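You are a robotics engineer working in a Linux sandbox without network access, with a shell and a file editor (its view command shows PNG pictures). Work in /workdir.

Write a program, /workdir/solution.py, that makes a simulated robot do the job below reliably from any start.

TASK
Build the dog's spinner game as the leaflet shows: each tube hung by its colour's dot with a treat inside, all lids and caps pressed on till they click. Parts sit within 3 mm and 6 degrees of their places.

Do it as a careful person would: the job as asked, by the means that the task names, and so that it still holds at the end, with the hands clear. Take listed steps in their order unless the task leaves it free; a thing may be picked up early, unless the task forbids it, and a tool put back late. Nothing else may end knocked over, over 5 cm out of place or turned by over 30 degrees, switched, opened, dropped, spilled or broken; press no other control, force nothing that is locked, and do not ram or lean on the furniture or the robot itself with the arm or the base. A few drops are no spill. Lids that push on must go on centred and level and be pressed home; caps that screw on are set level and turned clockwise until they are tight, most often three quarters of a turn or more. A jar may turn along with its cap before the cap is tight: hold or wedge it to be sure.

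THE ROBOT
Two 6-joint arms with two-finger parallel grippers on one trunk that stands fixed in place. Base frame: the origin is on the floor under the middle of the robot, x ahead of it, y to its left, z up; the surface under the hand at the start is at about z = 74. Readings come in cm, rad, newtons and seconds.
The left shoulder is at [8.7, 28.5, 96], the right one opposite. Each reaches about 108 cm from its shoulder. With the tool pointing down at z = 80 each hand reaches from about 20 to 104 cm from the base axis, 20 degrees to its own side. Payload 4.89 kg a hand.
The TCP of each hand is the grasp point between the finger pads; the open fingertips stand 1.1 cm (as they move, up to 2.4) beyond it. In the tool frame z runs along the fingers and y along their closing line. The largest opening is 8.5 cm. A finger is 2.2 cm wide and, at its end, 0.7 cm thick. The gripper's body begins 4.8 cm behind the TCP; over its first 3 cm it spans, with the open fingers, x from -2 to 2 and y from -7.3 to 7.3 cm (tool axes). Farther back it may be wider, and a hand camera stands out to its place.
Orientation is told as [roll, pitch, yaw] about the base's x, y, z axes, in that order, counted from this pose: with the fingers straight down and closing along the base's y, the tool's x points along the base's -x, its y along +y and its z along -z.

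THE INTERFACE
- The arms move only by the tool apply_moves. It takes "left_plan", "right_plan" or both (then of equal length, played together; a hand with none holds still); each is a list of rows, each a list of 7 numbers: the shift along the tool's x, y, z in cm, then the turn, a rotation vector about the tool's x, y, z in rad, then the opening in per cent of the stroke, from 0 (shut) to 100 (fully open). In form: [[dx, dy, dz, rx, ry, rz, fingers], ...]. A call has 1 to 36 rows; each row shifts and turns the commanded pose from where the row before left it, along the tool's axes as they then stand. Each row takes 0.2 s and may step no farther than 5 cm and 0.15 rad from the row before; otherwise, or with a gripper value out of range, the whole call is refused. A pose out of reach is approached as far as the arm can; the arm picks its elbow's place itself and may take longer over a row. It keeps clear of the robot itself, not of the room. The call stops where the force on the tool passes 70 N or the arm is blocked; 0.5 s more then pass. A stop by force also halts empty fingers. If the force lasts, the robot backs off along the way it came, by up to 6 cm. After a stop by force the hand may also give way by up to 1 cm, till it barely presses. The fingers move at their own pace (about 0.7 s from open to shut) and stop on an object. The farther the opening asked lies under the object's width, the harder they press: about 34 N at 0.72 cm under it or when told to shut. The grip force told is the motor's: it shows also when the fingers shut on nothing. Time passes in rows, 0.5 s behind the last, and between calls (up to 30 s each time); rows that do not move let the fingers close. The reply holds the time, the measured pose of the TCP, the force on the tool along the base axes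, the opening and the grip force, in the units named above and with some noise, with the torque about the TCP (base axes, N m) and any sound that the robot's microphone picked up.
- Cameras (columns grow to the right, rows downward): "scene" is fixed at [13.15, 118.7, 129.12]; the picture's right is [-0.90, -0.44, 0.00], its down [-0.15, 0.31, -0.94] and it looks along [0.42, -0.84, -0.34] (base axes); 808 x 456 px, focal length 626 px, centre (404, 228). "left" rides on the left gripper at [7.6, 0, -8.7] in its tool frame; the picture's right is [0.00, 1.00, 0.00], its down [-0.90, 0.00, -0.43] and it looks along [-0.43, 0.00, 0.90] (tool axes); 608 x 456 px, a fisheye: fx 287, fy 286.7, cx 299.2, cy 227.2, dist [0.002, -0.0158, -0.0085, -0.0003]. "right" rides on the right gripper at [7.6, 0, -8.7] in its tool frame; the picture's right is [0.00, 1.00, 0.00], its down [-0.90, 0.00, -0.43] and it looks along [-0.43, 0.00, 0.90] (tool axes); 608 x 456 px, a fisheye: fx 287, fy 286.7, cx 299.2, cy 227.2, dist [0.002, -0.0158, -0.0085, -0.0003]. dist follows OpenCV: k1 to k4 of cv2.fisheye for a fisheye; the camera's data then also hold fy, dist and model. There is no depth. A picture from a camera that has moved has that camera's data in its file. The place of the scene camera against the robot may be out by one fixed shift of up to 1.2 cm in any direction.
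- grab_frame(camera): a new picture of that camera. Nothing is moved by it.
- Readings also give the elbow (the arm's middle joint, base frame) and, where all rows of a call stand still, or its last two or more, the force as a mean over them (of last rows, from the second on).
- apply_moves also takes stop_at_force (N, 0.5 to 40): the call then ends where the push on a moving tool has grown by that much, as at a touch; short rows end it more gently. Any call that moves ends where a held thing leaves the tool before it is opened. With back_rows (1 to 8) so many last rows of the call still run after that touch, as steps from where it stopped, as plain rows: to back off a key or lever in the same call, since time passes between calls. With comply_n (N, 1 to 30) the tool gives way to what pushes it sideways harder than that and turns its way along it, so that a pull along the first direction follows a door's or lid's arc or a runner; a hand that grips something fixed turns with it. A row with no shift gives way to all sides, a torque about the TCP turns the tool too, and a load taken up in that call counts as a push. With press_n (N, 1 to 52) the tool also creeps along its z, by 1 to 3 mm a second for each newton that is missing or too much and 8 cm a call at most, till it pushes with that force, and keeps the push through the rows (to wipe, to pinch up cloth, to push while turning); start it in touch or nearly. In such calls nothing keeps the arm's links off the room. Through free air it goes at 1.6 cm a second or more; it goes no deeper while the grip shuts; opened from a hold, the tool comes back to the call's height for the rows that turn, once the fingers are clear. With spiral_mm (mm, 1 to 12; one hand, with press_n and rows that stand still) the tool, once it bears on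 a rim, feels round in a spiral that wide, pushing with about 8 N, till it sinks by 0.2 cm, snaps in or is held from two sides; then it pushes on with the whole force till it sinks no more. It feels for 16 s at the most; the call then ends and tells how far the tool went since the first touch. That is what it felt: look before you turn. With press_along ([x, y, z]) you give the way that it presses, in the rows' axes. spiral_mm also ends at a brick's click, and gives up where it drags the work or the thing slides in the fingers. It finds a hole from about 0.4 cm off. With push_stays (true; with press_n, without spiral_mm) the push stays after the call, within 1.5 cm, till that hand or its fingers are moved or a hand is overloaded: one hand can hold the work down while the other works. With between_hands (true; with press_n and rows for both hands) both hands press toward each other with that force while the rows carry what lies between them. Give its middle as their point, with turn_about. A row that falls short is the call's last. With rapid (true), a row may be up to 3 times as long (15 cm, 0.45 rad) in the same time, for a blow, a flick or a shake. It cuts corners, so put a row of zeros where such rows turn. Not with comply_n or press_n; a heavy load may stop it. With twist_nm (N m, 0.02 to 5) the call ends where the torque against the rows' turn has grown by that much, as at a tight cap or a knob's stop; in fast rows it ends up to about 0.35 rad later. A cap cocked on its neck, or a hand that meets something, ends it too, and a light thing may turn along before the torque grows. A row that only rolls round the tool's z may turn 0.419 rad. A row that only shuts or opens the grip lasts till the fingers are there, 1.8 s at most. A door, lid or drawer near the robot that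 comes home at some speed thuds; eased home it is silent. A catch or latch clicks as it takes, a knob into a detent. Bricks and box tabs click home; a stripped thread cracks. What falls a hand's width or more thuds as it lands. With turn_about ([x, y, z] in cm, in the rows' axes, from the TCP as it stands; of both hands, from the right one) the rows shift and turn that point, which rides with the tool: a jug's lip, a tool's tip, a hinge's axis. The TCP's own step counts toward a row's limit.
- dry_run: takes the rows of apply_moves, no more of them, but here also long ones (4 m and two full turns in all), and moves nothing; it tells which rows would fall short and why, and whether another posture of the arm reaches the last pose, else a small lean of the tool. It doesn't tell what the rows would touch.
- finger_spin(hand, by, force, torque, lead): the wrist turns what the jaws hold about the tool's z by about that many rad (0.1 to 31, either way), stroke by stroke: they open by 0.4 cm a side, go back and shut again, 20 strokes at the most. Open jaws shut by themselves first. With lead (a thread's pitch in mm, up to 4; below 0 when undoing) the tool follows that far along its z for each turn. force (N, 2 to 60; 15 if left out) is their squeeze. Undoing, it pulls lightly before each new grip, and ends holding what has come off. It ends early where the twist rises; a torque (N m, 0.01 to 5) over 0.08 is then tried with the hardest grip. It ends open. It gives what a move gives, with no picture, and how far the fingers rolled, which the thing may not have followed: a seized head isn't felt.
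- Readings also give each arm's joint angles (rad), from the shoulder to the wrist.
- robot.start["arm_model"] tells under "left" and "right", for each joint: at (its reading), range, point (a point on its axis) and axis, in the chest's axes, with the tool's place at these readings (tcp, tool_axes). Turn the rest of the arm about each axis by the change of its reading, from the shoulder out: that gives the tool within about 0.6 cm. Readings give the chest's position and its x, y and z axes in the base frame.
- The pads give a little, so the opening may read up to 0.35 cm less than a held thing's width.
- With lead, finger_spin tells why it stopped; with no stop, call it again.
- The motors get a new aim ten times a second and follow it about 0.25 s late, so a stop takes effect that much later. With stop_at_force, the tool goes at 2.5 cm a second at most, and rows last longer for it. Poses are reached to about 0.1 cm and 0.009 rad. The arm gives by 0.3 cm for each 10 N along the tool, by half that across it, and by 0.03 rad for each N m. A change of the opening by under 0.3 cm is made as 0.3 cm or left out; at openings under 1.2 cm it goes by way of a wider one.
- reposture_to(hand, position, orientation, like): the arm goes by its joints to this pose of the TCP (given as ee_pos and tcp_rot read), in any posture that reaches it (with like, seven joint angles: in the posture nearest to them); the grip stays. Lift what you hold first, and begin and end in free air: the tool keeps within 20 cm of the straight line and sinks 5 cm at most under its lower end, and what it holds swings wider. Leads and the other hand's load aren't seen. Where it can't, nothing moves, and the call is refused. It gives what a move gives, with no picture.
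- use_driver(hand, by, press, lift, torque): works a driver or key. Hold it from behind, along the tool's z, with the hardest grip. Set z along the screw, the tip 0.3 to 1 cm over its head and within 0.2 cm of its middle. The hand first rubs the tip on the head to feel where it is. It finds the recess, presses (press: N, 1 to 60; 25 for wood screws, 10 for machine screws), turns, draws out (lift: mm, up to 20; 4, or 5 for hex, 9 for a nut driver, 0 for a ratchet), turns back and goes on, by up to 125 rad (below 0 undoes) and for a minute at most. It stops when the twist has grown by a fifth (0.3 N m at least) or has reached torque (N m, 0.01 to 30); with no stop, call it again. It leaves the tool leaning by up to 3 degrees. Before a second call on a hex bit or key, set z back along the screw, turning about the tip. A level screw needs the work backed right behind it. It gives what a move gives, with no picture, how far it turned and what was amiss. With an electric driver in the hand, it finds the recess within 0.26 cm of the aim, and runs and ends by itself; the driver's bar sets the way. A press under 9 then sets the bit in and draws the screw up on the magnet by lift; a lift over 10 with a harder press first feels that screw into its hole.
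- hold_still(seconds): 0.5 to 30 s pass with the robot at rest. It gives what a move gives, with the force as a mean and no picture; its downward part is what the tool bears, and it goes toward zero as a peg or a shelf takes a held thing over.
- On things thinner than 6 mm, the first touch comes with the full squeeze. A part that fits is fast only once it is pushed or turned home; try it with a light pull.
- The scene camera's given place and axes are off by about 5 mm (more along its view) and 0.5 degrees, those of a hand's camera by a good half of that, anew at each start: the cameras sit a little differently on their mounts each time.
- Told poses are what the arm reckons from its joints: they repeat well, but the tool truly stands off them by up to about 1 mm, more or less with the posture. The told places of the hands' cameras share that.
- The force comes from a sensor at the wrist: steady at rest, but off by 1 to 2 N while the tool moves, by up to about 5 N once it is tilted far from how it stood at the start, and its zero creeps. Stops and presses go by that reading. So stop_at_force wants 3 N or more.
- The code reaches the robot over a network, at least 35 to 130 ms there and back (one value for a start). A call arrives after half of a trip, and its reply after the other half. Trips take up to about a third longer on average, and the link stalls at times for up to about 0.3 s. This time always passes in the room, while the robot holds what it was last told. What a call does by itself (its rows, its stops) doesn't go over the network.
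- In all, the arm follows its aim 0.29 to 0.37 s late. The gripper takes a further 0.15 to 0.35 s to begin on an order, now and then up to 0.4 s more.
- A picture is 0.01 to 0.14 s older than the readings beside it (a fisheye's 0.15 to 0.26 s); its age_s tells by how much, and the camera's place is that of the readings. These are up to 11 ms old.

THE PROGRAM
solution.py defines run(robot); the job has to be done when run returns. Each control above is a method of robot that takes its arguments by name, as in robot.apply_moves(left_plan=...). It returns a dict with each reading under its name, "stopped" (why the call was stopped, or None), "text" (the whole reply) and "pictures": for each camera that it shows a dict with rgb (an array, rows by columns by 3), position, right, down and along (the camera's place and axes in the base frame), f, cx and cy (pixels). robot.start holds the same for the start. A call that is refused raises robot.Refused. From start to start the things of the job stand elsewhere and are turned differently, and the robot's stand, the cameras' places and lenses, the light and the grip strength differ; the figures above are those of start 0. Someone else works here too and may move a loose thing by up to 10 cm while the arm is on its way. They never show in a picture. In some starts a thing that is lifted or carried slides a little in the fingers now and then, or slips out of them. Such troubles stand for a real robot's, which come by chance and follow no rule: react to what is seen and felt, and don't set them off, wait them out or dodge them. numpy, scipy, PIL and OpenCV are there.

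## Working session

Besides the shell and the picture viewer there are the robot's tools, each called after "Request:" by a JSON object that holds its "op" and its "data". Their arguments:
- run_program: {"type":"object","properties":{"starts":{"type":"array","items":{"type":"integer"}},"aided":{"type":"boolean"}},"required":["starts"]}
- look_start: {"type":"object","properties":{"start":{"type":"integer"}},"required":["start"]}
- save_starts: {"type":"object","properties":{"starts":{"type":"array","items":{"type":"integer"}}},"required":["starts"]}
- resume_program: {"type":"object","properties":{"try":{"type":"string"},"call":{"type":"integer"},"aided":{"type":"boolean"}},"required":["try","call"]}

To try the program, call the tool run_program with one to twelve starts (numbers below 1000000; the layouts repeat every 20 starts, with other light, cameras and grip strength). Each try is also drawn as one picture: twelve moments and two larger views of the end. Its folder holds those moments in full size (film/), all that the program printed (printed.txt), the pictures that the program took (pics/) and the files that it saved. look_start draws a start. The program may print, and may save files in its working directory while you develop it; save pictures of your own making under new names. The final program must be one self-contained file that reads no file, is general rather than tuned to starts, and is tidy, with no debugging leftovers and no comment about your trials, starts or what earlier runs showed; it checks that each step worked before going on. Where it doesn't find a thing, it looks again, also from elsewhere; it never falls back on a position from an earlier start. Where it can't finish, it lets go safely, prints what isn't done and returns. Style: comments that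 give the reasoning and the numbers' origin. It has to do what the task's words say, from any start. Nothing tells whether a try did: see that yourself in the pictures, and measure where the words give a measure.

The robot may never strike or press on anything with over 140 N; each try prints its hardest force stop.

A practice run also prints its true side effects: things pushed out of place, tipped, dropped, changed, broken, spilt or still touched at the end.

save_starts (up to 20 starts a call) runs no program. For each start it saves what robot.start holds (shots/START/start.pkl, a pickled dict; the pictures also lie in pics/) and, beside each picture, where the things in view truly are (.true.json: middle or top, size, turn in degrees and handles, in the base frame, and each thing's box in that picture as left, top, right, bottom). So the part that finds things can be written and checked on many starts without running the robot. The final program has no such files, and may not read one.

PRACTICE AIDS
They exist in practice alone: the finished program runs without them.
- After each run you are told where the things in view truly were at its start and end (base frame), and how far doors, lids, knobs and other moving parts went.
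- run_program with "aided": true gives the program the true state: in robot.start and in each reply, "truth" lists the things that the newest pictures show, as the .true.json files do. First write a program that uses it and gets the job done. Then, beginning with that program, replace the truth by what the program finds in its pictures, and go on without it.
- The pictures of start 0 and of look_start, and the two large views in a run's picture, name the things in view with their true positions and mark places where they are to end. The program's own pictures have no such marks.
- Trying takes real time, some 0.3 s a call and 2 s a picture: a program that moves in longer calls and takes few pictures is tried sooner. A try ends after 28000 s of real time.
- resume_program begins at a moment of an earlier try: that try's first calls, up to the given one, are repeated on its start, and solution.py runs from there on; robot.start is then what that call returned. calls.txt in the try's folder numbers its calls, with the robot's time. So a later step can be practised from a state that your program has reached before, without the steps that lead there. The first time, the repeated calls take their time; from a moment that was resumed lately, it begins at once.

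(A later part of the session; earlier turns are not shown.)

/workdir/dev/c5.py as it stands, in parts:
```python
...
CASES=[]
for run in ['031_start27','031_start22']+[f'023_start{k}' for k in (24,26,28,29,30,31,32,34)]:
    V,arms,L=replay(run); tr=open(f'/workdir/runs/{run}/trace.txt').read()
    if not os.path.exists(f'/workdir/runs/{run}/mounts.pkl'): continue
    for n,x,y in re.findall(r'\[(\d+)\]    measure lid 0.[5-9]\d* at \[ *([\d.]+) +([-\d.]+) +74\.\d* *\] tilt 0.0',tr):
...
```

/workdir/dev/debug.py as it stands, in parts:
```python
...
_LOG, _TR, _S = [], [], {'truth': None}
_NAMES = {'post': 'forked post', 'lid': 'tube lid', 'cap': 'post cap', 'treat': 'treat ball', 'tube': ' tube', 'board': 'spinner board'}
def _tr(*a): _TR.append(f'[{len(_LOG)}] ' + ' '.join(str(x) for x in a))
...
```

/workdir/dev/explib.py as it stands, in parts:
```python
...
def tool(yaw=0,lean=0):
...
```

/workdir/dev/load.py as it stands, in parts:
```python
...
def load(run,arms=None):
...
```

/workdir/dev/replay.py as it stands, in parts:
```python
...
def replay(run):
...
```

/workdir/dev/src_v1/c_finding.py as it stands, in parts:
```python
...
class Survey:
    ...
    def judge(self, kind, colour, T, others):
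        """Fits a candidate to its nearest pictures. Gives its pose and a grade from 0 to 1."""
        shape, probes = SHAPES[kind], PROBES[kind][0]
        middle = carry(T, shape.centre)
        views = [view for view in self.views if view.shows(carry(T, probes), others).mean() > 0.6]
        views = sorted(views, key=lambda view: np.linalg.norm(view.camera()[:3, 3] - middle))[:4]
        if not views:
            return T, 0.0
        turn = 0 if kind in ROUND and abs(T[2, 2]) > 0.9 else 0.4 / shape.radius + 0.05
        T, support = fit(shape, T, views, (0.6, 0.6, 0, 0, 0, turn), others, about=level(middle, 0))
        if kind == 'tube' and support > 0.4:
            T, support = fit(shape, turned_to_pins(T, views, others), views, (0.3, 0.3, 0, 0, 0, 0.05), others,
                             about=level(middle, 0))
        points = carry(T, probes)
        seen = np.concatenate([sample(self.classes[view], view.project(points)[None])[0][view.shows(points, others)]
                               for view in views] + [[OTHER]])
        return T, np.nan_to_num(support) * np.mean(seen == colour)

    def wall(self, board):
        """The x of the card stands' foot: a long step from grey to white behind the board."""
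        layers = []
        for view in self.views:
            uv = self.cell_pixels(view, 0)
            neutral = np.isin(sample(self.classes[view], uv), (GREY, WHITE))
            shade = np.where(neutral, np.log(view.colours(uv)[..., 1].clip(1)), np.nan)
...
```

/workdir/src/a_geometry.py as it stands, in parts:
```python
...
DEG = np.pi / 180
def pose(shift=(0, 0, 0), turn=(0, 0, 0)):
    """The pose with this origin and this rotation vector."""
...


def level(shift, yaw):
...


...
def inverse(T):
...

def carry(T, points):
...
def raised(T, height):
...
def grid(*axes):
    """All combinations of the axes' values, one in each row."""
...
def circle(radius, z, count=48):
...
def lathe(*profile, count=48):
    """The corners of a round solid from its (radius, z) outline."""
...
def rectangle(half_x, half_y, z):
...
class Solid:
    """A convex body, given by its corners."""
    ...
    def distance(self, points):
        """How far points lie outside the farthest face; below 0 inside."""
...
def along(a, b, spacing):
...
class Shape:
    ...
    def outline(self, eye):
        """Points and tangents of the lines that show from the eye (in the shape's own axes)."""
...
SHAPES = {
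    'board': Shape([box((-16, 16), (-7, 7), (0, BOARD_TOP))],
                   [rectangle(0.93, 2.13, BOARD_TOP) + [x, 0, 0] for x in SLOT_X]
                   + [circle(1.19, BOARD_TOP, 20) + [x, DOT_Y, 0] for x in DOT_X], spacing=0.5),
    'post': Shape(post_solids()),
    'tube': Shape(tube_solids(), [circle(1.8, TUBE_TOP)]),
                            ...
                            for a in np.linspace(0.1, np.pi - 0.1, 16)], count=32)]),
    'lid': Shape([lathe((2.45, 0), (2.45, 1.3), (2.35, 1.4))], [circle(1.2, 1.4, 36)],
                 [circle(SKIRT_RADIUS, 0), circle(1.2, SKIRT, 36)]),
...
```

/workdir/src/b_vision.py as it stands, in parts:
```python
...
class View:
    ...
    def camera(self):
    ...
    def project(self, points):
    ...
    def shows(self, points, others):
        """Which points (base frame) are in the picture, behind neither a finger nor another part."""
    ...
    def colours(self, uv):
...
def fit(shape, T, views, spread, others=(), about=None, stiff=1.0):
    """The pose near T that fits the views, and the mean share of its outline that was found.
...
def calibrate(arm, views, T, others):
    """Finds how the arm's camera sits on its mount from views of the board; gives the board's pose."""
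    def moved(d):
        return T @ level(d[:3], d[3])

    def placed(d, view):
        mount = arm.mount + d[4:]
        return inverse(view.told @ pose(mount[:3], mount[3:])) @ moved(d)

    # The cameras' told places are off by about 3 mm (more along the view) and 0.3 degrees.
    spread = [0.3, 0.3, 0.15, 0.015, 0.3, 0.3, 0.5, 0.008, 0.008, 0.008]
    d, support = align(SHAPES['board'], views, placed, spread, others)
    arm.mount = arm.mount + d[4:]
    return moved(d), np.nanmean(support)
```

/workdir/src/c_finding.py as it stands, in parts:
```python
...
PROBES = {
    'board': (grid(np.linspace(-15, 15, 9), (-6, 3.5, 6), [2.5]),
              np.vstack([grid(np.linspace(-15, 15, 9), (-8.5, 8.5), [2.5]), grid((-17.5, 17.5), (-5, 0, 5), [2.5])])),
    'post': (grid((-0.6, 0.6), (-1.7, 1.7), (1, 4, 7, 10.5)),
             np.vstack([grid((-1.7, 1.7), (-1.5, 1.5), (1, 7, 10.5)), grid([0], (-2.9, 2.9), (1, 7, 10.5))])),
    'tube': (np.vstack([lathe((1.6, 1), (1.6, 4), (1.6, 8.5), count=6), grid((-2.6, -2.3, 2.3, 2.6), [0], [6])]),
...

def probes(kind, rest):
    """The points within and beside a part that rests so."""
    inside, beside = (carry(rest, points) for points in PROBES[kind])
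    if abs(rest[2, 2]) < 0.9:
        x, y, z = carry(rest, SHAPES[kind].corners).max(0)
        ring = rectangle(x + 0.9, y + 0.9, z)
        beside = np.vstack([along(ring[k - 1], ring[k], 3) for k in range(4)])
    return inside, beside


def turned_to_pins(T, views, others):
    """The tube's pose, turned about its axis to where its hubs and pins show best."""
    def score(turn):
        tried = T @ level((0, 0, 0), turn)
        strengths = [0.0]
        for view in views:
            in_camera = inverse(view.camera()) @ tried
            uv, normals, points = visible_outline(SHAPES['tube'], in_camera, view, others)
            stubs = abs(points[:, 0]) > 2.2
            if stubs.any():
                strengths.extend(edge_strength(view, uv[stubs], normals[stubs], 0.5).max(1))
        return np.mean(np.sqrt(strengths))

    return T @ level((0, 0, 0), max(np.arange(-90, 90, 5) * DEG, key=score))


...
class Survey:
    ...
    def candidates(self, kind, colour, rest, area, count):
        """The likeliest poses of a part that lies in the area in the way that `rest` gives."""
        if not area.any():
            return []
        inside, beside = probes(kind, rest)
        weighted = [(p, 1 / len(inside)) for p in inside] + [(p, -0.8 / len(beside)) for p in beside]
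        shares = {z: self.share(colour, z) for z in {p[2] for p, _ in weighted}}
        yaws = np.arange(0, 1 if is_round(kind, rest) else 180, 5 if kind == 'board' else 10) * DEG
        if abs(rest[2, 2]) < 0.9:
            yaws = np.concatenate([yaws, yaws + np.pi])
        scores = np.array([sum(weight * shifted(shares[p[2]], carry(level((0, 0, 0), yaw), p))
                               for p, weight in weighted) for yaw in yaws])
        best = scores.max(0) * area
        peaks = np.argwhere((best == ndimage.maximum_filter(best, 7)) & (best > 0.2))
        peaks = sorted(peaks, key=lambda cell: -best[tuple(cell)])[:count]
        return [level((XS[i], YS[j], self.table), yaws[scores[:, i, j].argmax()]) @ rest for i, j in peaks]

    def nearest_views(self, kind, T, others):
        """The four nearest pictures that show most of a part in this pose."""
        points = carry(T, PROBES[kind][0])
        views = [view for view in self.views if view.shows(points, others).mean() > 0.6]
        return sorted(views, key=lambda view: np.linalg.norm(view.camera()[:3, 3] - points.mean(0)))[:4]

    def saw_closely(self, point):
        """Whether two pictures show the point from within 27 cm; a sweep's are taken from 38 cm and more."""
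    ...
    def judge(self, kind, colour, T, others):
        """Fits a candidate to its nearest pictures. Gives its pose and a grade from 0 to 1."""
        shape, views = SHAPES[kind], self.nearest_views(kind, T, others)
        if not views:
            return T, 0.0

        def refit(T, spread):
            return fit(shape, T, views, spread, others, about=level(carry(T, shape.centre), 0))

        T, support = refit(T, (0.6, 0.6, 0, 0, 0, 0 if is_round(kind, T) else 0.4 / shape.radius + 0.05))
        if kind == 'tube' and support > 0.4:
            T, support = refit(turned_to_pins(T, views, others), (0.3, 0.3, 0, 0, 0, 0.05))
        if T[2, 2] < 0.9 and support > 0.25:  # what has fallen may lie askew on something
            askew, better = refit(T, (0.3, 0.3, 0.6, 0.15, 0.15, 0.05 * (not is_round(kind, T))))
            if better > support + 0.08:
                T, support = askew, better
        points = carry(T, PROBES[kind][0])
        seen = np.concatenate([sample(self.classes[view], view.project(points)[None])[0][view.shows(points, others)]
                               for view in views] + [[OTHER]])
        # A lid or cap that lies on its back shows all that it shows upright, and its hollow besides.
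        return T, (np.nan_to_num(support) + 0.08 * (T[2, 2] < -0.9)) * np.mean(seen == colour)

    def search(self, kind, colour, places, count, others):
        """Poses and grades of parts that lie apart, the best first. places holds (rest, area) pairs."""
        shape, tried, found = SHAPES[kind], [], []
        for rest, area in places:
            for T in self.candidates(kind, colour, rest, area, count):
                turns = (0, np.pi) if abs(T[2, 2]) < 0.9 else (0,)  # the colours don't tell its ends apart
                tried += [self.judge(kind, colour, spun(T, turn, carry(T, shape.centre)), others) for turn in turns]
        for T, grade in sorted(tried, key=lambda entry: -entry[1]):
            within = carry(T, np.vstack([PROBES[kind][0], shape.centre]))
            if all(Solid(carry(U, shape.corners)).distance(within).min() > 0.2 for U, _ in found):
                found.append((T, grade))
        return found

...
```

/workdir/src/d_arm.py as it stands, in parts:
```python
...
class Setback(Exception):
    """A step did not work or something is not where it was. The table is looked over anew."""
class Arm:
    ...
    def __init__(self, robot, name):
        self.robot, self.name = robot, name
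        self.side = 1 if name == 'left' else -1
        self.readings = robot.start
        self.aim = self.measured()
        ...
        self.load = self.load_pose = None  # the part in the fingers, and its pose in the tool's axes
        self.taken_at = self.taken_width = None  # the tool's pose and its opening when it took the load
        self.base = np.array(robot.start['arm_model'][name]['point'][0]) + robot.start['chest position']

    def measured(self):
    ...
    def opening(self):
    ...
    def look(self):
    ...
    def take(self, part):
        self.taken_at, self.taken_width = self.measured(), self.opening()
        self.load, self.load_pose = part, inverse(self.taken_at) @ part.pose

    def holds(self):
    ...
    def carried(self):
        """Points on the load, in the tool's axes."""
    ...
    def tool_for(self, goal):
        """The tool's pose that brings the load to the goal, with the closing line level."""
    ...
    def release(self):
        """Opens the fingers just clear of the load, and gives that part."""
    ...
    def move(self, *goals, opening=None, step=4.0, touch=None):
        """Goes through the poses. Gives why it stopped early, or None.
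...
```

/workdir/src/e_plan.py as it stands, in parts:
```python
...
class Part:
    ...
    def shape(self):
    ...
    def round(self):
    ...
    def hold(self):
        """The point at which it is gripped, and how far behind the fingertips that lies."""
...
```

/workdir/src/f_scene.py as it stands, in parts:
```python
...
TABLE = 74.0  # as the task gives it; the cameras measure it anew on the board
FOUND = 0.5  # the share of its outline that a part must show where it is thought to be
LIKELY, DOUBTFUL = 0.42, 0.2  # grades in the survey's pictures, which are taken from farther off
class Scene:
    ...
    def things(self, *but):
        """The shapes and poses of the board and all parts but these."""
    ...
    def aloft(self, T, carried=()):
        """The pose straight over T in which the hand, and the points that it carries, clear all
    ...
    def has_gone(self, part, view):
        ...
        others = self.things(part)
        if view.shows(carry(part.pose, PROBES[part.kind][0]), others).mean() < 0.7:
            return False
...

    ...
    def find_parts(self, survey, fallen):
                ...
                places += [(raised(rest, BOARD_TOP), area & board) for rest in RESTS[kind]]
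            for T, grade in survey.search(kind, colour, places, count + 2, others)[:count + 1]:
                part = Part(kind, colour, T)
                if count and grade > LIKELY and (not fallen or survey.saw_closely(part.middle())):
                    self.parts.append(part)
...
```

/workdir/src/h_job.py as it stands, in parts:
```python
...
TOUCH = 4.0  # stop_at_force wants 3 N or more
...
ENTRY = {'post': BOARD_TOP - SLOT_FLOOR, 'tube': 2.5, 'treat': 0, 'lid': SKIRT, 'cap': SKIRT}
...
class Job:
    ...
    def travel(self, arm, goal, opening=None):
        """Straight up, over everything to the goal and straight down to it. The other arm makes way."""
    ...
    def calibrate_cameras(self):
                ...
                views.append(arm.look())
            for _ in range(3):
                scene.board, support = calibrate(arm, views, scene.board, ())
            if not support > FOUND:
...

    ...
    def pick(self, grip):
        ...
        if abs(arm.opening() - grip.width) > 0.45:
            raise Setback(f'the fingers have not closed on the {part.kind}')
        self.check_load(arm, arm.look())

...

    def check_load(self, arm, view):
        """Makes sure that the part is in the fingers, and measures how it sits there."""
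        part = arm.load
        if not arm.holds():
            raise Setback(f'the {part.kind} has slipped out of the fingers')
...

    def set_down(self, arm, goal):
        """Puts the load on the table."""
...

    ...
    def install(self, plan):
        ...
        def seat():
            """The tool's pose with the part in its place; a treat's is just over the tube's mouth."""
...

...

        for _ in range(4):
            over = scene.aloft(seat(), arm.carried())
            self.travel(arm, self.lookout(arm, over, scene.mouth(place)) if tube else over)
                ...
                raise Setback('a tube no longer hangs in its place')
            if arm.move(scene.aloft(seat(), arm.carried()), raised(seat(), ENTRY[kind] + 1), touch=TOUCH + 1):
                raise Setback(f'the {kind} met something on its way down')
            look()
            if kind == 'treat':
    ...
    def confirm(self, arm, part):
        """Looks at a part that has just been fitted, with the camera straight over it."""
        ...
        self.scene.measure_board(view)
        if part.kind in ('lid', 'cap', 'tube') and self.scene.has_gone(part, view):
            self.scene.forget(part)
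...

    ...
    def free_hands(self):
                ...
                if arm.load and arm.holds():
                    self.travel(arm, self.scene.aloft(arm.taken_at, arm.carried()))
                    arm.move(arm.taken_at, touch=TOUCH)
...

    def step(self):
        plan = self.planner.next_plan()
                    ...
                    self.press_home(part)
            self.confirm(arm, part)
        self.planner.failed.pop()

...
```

```bash
cd /workdir && cat > dev/ed.py <<'EOF'
def sub(f,a,b,c=1):
    f='/workdir/'+f; s=open(f).read(); assert a in s,(f,a); open(f,'w').write(s.replace(a,b,c))
def cut(f,a,b,new):
    """replace from a up to (not including) b"""
    f='/workdir/'+f; s=open(f).read(); i=s.index(a); j=s.index(b,i); open(f,'w').write(s[:i]+new+s[j:])
EOF
python3 - <<'EOF'
import sys; sys.path.insert(0,'dev')
from ed import *
sub('src/a_geometry.py',"lathe((2.45, 0), (2.45, 1.3), (2.35, 1.4))","lathe((2.45, 0), (2.45, 1.4))")
sub('src/b_vision.py',"0.3, 0.3, 0.5, 0.008","0.3, 0.3, 0.8, 0.008")
# probes
cut('src/c_finding.py','def probes(kind, rest):','def turned_to_pins','''def within(kind, T):
    """The points that show the colour of a part in this pose. Of a fallen lid only what faces up is bright."""
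    if kind != 'lid' or T[2, 2] > 0.9:
        return carry(T, PROBES[kind][0])
    skirt = carry(T, lathe((2.33, 0.05), (2.33, 0.7), (2.33, 1.35), count=24))
    return skirt[skirt[:, 2] > skirt[:, 2].max() - 0.5]


def beside(kind, rest):
    """The points just beside a part that rests so."""
    if abs(rest[2, 2]) > 0.9:
        return carry(rest, PROBES[kind][1])
    x, y, z = carry(rest, SHAPES[kind].corners).max(0)
    ring = rectangle(x + 0.9, y + 0.9, z)
    return np.vstack([along(ring[k - 1], ring[k], 3) for k in range(4)])


def hollowness(kind, T, views):
    """By what share the middle of a flat-lying lid or cap is darker than its rim: it is shaded if the open side is up."""
    rim = circle(2.32, 0, 24) if kind == 'lid' else grid((-1.12, 1.12), np.linspace(-2, 2, 9), [0])
    face = T @ pose((0, 0, SHAPES[kind].high[2] * (T[2, 2] > 0)))
    middle, rim = (np.array([np.median(view.colours(view.project(carry(face, points))[None])[..., 1]) for view in views])
                   for points in (rim * (0.75 if kind == 'lid' else 0.5), rim))
    return 1 - np.median(middle / rim)


''')
sub('src/c_finding.py','''        inside, beside = probes(kind, rest)
        weighted = [(p, 1 / len(inside)) for p in inside] + [(p, -0.8 / len(beside)) for p in beside]''','''        inside, outside = within(kind, rest), beside(kind, rest)
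        weighted = [(p, 1 / len(inside)) for p in inside] + [(p, -0.8 / len(outside)) for p in outside]''')
sub('src/c_finding.py','''        points = carry(T, PROBES[kind][0])
        views = [view''','''        points = within(kind, T)
        views = [view''')
sub('src/c_finding.py','''        points = carry(T, PROBES[kind][0])
        seen =''','''        points = within(kind, T)
        seen =''')
cut('src/c_finding.py','        # A lid or cap that lies on its back','    def search','''        return T, np.nan_to_num(support) * np.mean(seen == colour)

    def is_wrong_way_up(self, kind, T, others):
        """A lid's or a cap's outline fits either way up; only its shading tells."""
        views = self.nearest_views(kind, T, others)[:3]
        return kind in ('lid', 'cap') and abs(T[2, 2]) > 0.9 and views and (hollowness(kind, T, views) > 0.15) != (T[2, 2] < 0)

''')
sub('src/c_finding.py','''            within = carry(T, np.vstack([PROBES[kind][0], shape.centre]))
            if all(Solid(carry(U, shape.corners)).distance(within).min() > 0.2 for U, _ in found):
''','''            if len(places) > 1 and self.is_wrong_way_up(kind, T, others):
                continue
            points = np.vstack([within(kind, T), carry(T, shape.centre)])
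            if all(Solid(carry(U, shape.corners)).distance(points).min() > 0.2 for U, _ in found):
''')
sub('src/f_scene.py',"view.shows(carry(part.pose, PROBES[part.kind][0]), others)","view.shows(within(part.kind, part.pose), others)")
sub('src/f_scene.py',"[:count + 1]:","[:count + 3]:")
sub('src/f_scene.py','''if count and grade > LIKELY and (not fallen or survey.saw_closely(part.middle())):''','''if count and (grade > FOUND and survey.saw_closely(part.middle()) if fallen else grade > LIKELY):''')
# in-hand
cut('src/h_job.py','    def check_load','    def set_down','''    def check_load(self, arm, view, play=0.02):
        """Makes sure that the part is in the fingers, and measures how it sits there: within `play`
        of where it was, unless it has slid."""
        part = arm.load
        if not arm.holds():
            raise Setback(f'the {part.kind} has slipped out of the fingers')
        part.pose = view.tool @ arm.load_pose
        about, others = pose(part.hold()[0]), self.scene.things(part)
        about[:3, :3] = view.tool[:3, :3]
        T, support = fit(part.shape, part.pose, [view], (play, play, 0, 0, 0, 0), others, about)
        # Between the pads a part can slide along the tool's x and z and turn about its y. So free a
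        # fit errs along the line of sight, the more the smaller the part, and is held back there.
        spread = (0.8, 0.15, 0.8, 0, 0.15 * (part.kind != 'treat'), 0.1 * (part.kind == 'tube'))
        slid, better = fit(part.shape, part.pose, [view], spread, others, about, 7 if part.kind in ('cap', 'treat') else 3)
        if better > np.nan_to_num(support) + 0.12:
            T, support = slid, better
        # The fingers hide much of the outline. A fallen part is only to be set down, which takes no aim.
        if support > 0.8 * FOUND:
            part.pose, arm.load_pose = T, inverse(view.tool) @ T
        elif arm.taken_from[2, 2] > 0.97:
            raise Setback(f'the {part.kind} is not to be seen in the fingers')

''')
sub('src/h_job.py',"""closed on the {part.kind}')
        self.check_load(arm, arm.look())""","""closed on the {part.kind}')
        self.check_load(arm, arm.look(), play=0.1)""")
sub('src/d_arm.py','''        self.taken_at = self.taken_width = None  # the tool's pose and its opening when it took the load
''','''        self.taken_from = self.taken_width = None  # the load's pose and the opening when it was taken
''')
sub('src/d_arm.py','''        self.taken_at, self.taken_width = self.measured(), self.opening()
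        self.load, self.load_pose = part, inverse(self.taken_at) @ part.pose''','''        self.taken_from, self.taken_width = part.pose, self.opening()
        self.load, self.load_pose = part, inverse(self.measured()) @ part.pose''')
cut('src/h_job.py','''                    self.travel(arm, self.scene.aloft(arm.taken_at''','    def step','''                    self.lower(arm, arm.taken_from)
            if arm.load:
                arm.release().pose = arm.taken_from

''')
cut('src/h_job.py','    def set_down','        if not arm.holds():','''    def lower(self, arm, goal):
        """Carries the load over the goal and lowers it until it stands. A treat is too soft to be felt landing."""
        T = arm.tool_for(goal)
        self.travel(arm, self.scene.aloft(T, arm.carried()))
        arm.move(raised(T, 0 if arm.load.kind == 'treat' else -0.6), touch=TOUCH)

    def set_down(self, arm, goal):
        """Puts the load on the table."""
        self.travel(arm, self.scene.aloft(arm.tool_for(goal), arm.carried()))
        self.check_load(arm, arm.look())
        self.lower(arm, goal)
''')
sub('src/h_job.py',"""            if arm.move(scene.aloft(seat(), arm.carried()), raised(seat(), ENTRY[kind] + 1), touch=TOUCH + 1):
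                raise Setback(f'the {kind} met something on its way down')
""","""            # A cap passes the lids with 2 mm to spare. Where a part has met something, it next goes a little aside.
            way = pose(aside * scene.board[:3, 0]) @ seat()
            if arm.move(scene.aloft(way, arm.carried()), raised(way, ENTRY[kind] + 1), touch=TOUCH + 1):
                continue
""")
sub('src/h_job.py',"        for _ in range(4):\n            over =","        for aside in (0, 0, 0.15, -0.15):\n            over =")
sub('src/h_job.py',"""            self.confirm(arm, part)""","""            if part.kind not in ('post', 'treat'):  # a post was felt home, and a tube's floor is too dark to see
                self.confirm(arm, part)""")
sub('src/h_job.py',"if part.kind in ('lid', 'cap', 'tube') and self.scene.has_gone","if self.scene.has_gone")
sub('src/h_job.py',"""            for _ in range(3):
                scene.board, support""","""            scene.board[2, 3] = TABLE  # a camera that sits off along its view has misjudged this height
            for _ in range(3):
                scene.board, support""")
EOF
cat > dev/c6.py <<'EOF'
from replay import *
R={}
for run in ['031_start27','031_start22']+[f'023_start{k}' for k in (24,26,28,29,30,31,32,34)]:
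    V,arms,L=replay(run); tr=open(f'/workdir/runs/{run}/trace.txt').read()
    if not os.path.exists(f'/workdir/runs/{run}/mounts.pkl'): continue
    for v in V.values():
        for t in v.truth or []:
            k={'tube lid':'lid','post cap':'cap'}.get(t['name'])
            if k and t['centre'][2]<75 and t['tilt'] in (0,180):
                T=level((*t['centre'][:2],74),t['yaw']*DEG); d=np.linalg.norm(v.camera()[:3,3]-T[:3,3])
                if d<27 and v.shows(within(k,T),()).all():
                    T,s=fit(SHAPES[k],T,[v],(.3,.3,0,0,0,0))
                    if s>.5: R.setdefault((k,t['tilt'],run),[]).append(hollowness(k,T,[v]))
    if run=='031_start22':
        for n,v in V.items():
            T=pose((47.2,15.6,74)); d=np.linalg.norm(v.camera()[:3,3]-T[:3,3])
            if (n in (317,319) or 362<n<447) and d<45 and v.shows(within('lid',T),()).all():
                T,s=fit(SHAPES['lid'],T,[v],(.3,.3,0,0,0,0)); print('flipped',n,round(d),round(s,2),round(hollowness('lid',T,[v]),2))
for k,r in sorted(R.items()): print(k,len(r),np.percentile(r,[0,50,90,100]))
EOF
python3 dev/build.py && cd dev && python3 c6.py
```

```text
1865 lines
flipped 317 28 0.83 0.48
flipped 319 14 0.81 0.56
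flipped 387 41 0.73 0.43
flipped 389 40 0.8 0.44
flipped 393 30 0.82 0.42
flipped 395 33 0.66 0.37
flipped 411 42 0.68 0.7
flipped 413 39 0.78 0.7
flipped 445 40 0.97 0.42
('cap', 0, '023_start24') 18 [-0.248 -0.094 -0.004  0.074]
('cap', 0, '023_start26') 3 [-0.072 -0.06  -0.045 -0.041]
('cap', 0, '023_start28') 1 [-0.068 -0.068 -0.068 -0.068]
('cap', 0, '023_start29') 2 [-0.037 -0.019 -0.005 -0.002]
('cap', 0, '023_start30') 13 [-0.177 -0.04   0.02   0.033]
('cap', 0, '023_start31') 13 [-0.155 -0.069 -0.03  -0.017]
('cap', 0, '023_start32') 5 [-0.104 -0.052 -0.045 -0.044]
('cap', 0, '023_start34') 6 [-0.093 -0.04   0.001  0.012]
('cap', 0, '031_start22') 18 [-0.343 -0.074 -0.002  0.006]
('cap', 0, '031_start27') 19 [-0.111 -0.056 -0.009  0.001]
('lid', 0, '023_start24') 2 [0.051 0.058 0.063 0.065]
('lid', 0, '023_start26') 2 [-0.016 -0.014 -0.013 -0.013]
('lid', 0, '023_start30') 3 [0.008 0.024 0.029 0.03 ]
('lid', 0, '023_start31') 3 [-0.019  0.087  0.103  0.107]
('lid', 0, '031_start22') 6 [-0.003  0.036  0.054  0.055]
('lid', 0, '031_start27') 2 [0.028 0.057 0.08  0.086]
```

```bash
cd /workdir; ls; wc -l src/*.py
```

```text
dev
pics
runs
shots
solution.py
src
start0
tool_mont.py
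v
  289 src/a_geometry.py
  184 src/b_vision.py
  246 src/c_finding.py
  201 src/d_arm.py
  109 src/e_plan.py
  165 src/f_scene.py
  173 src/g_planner.py
  429 src/h_job.py
 1796 total
```

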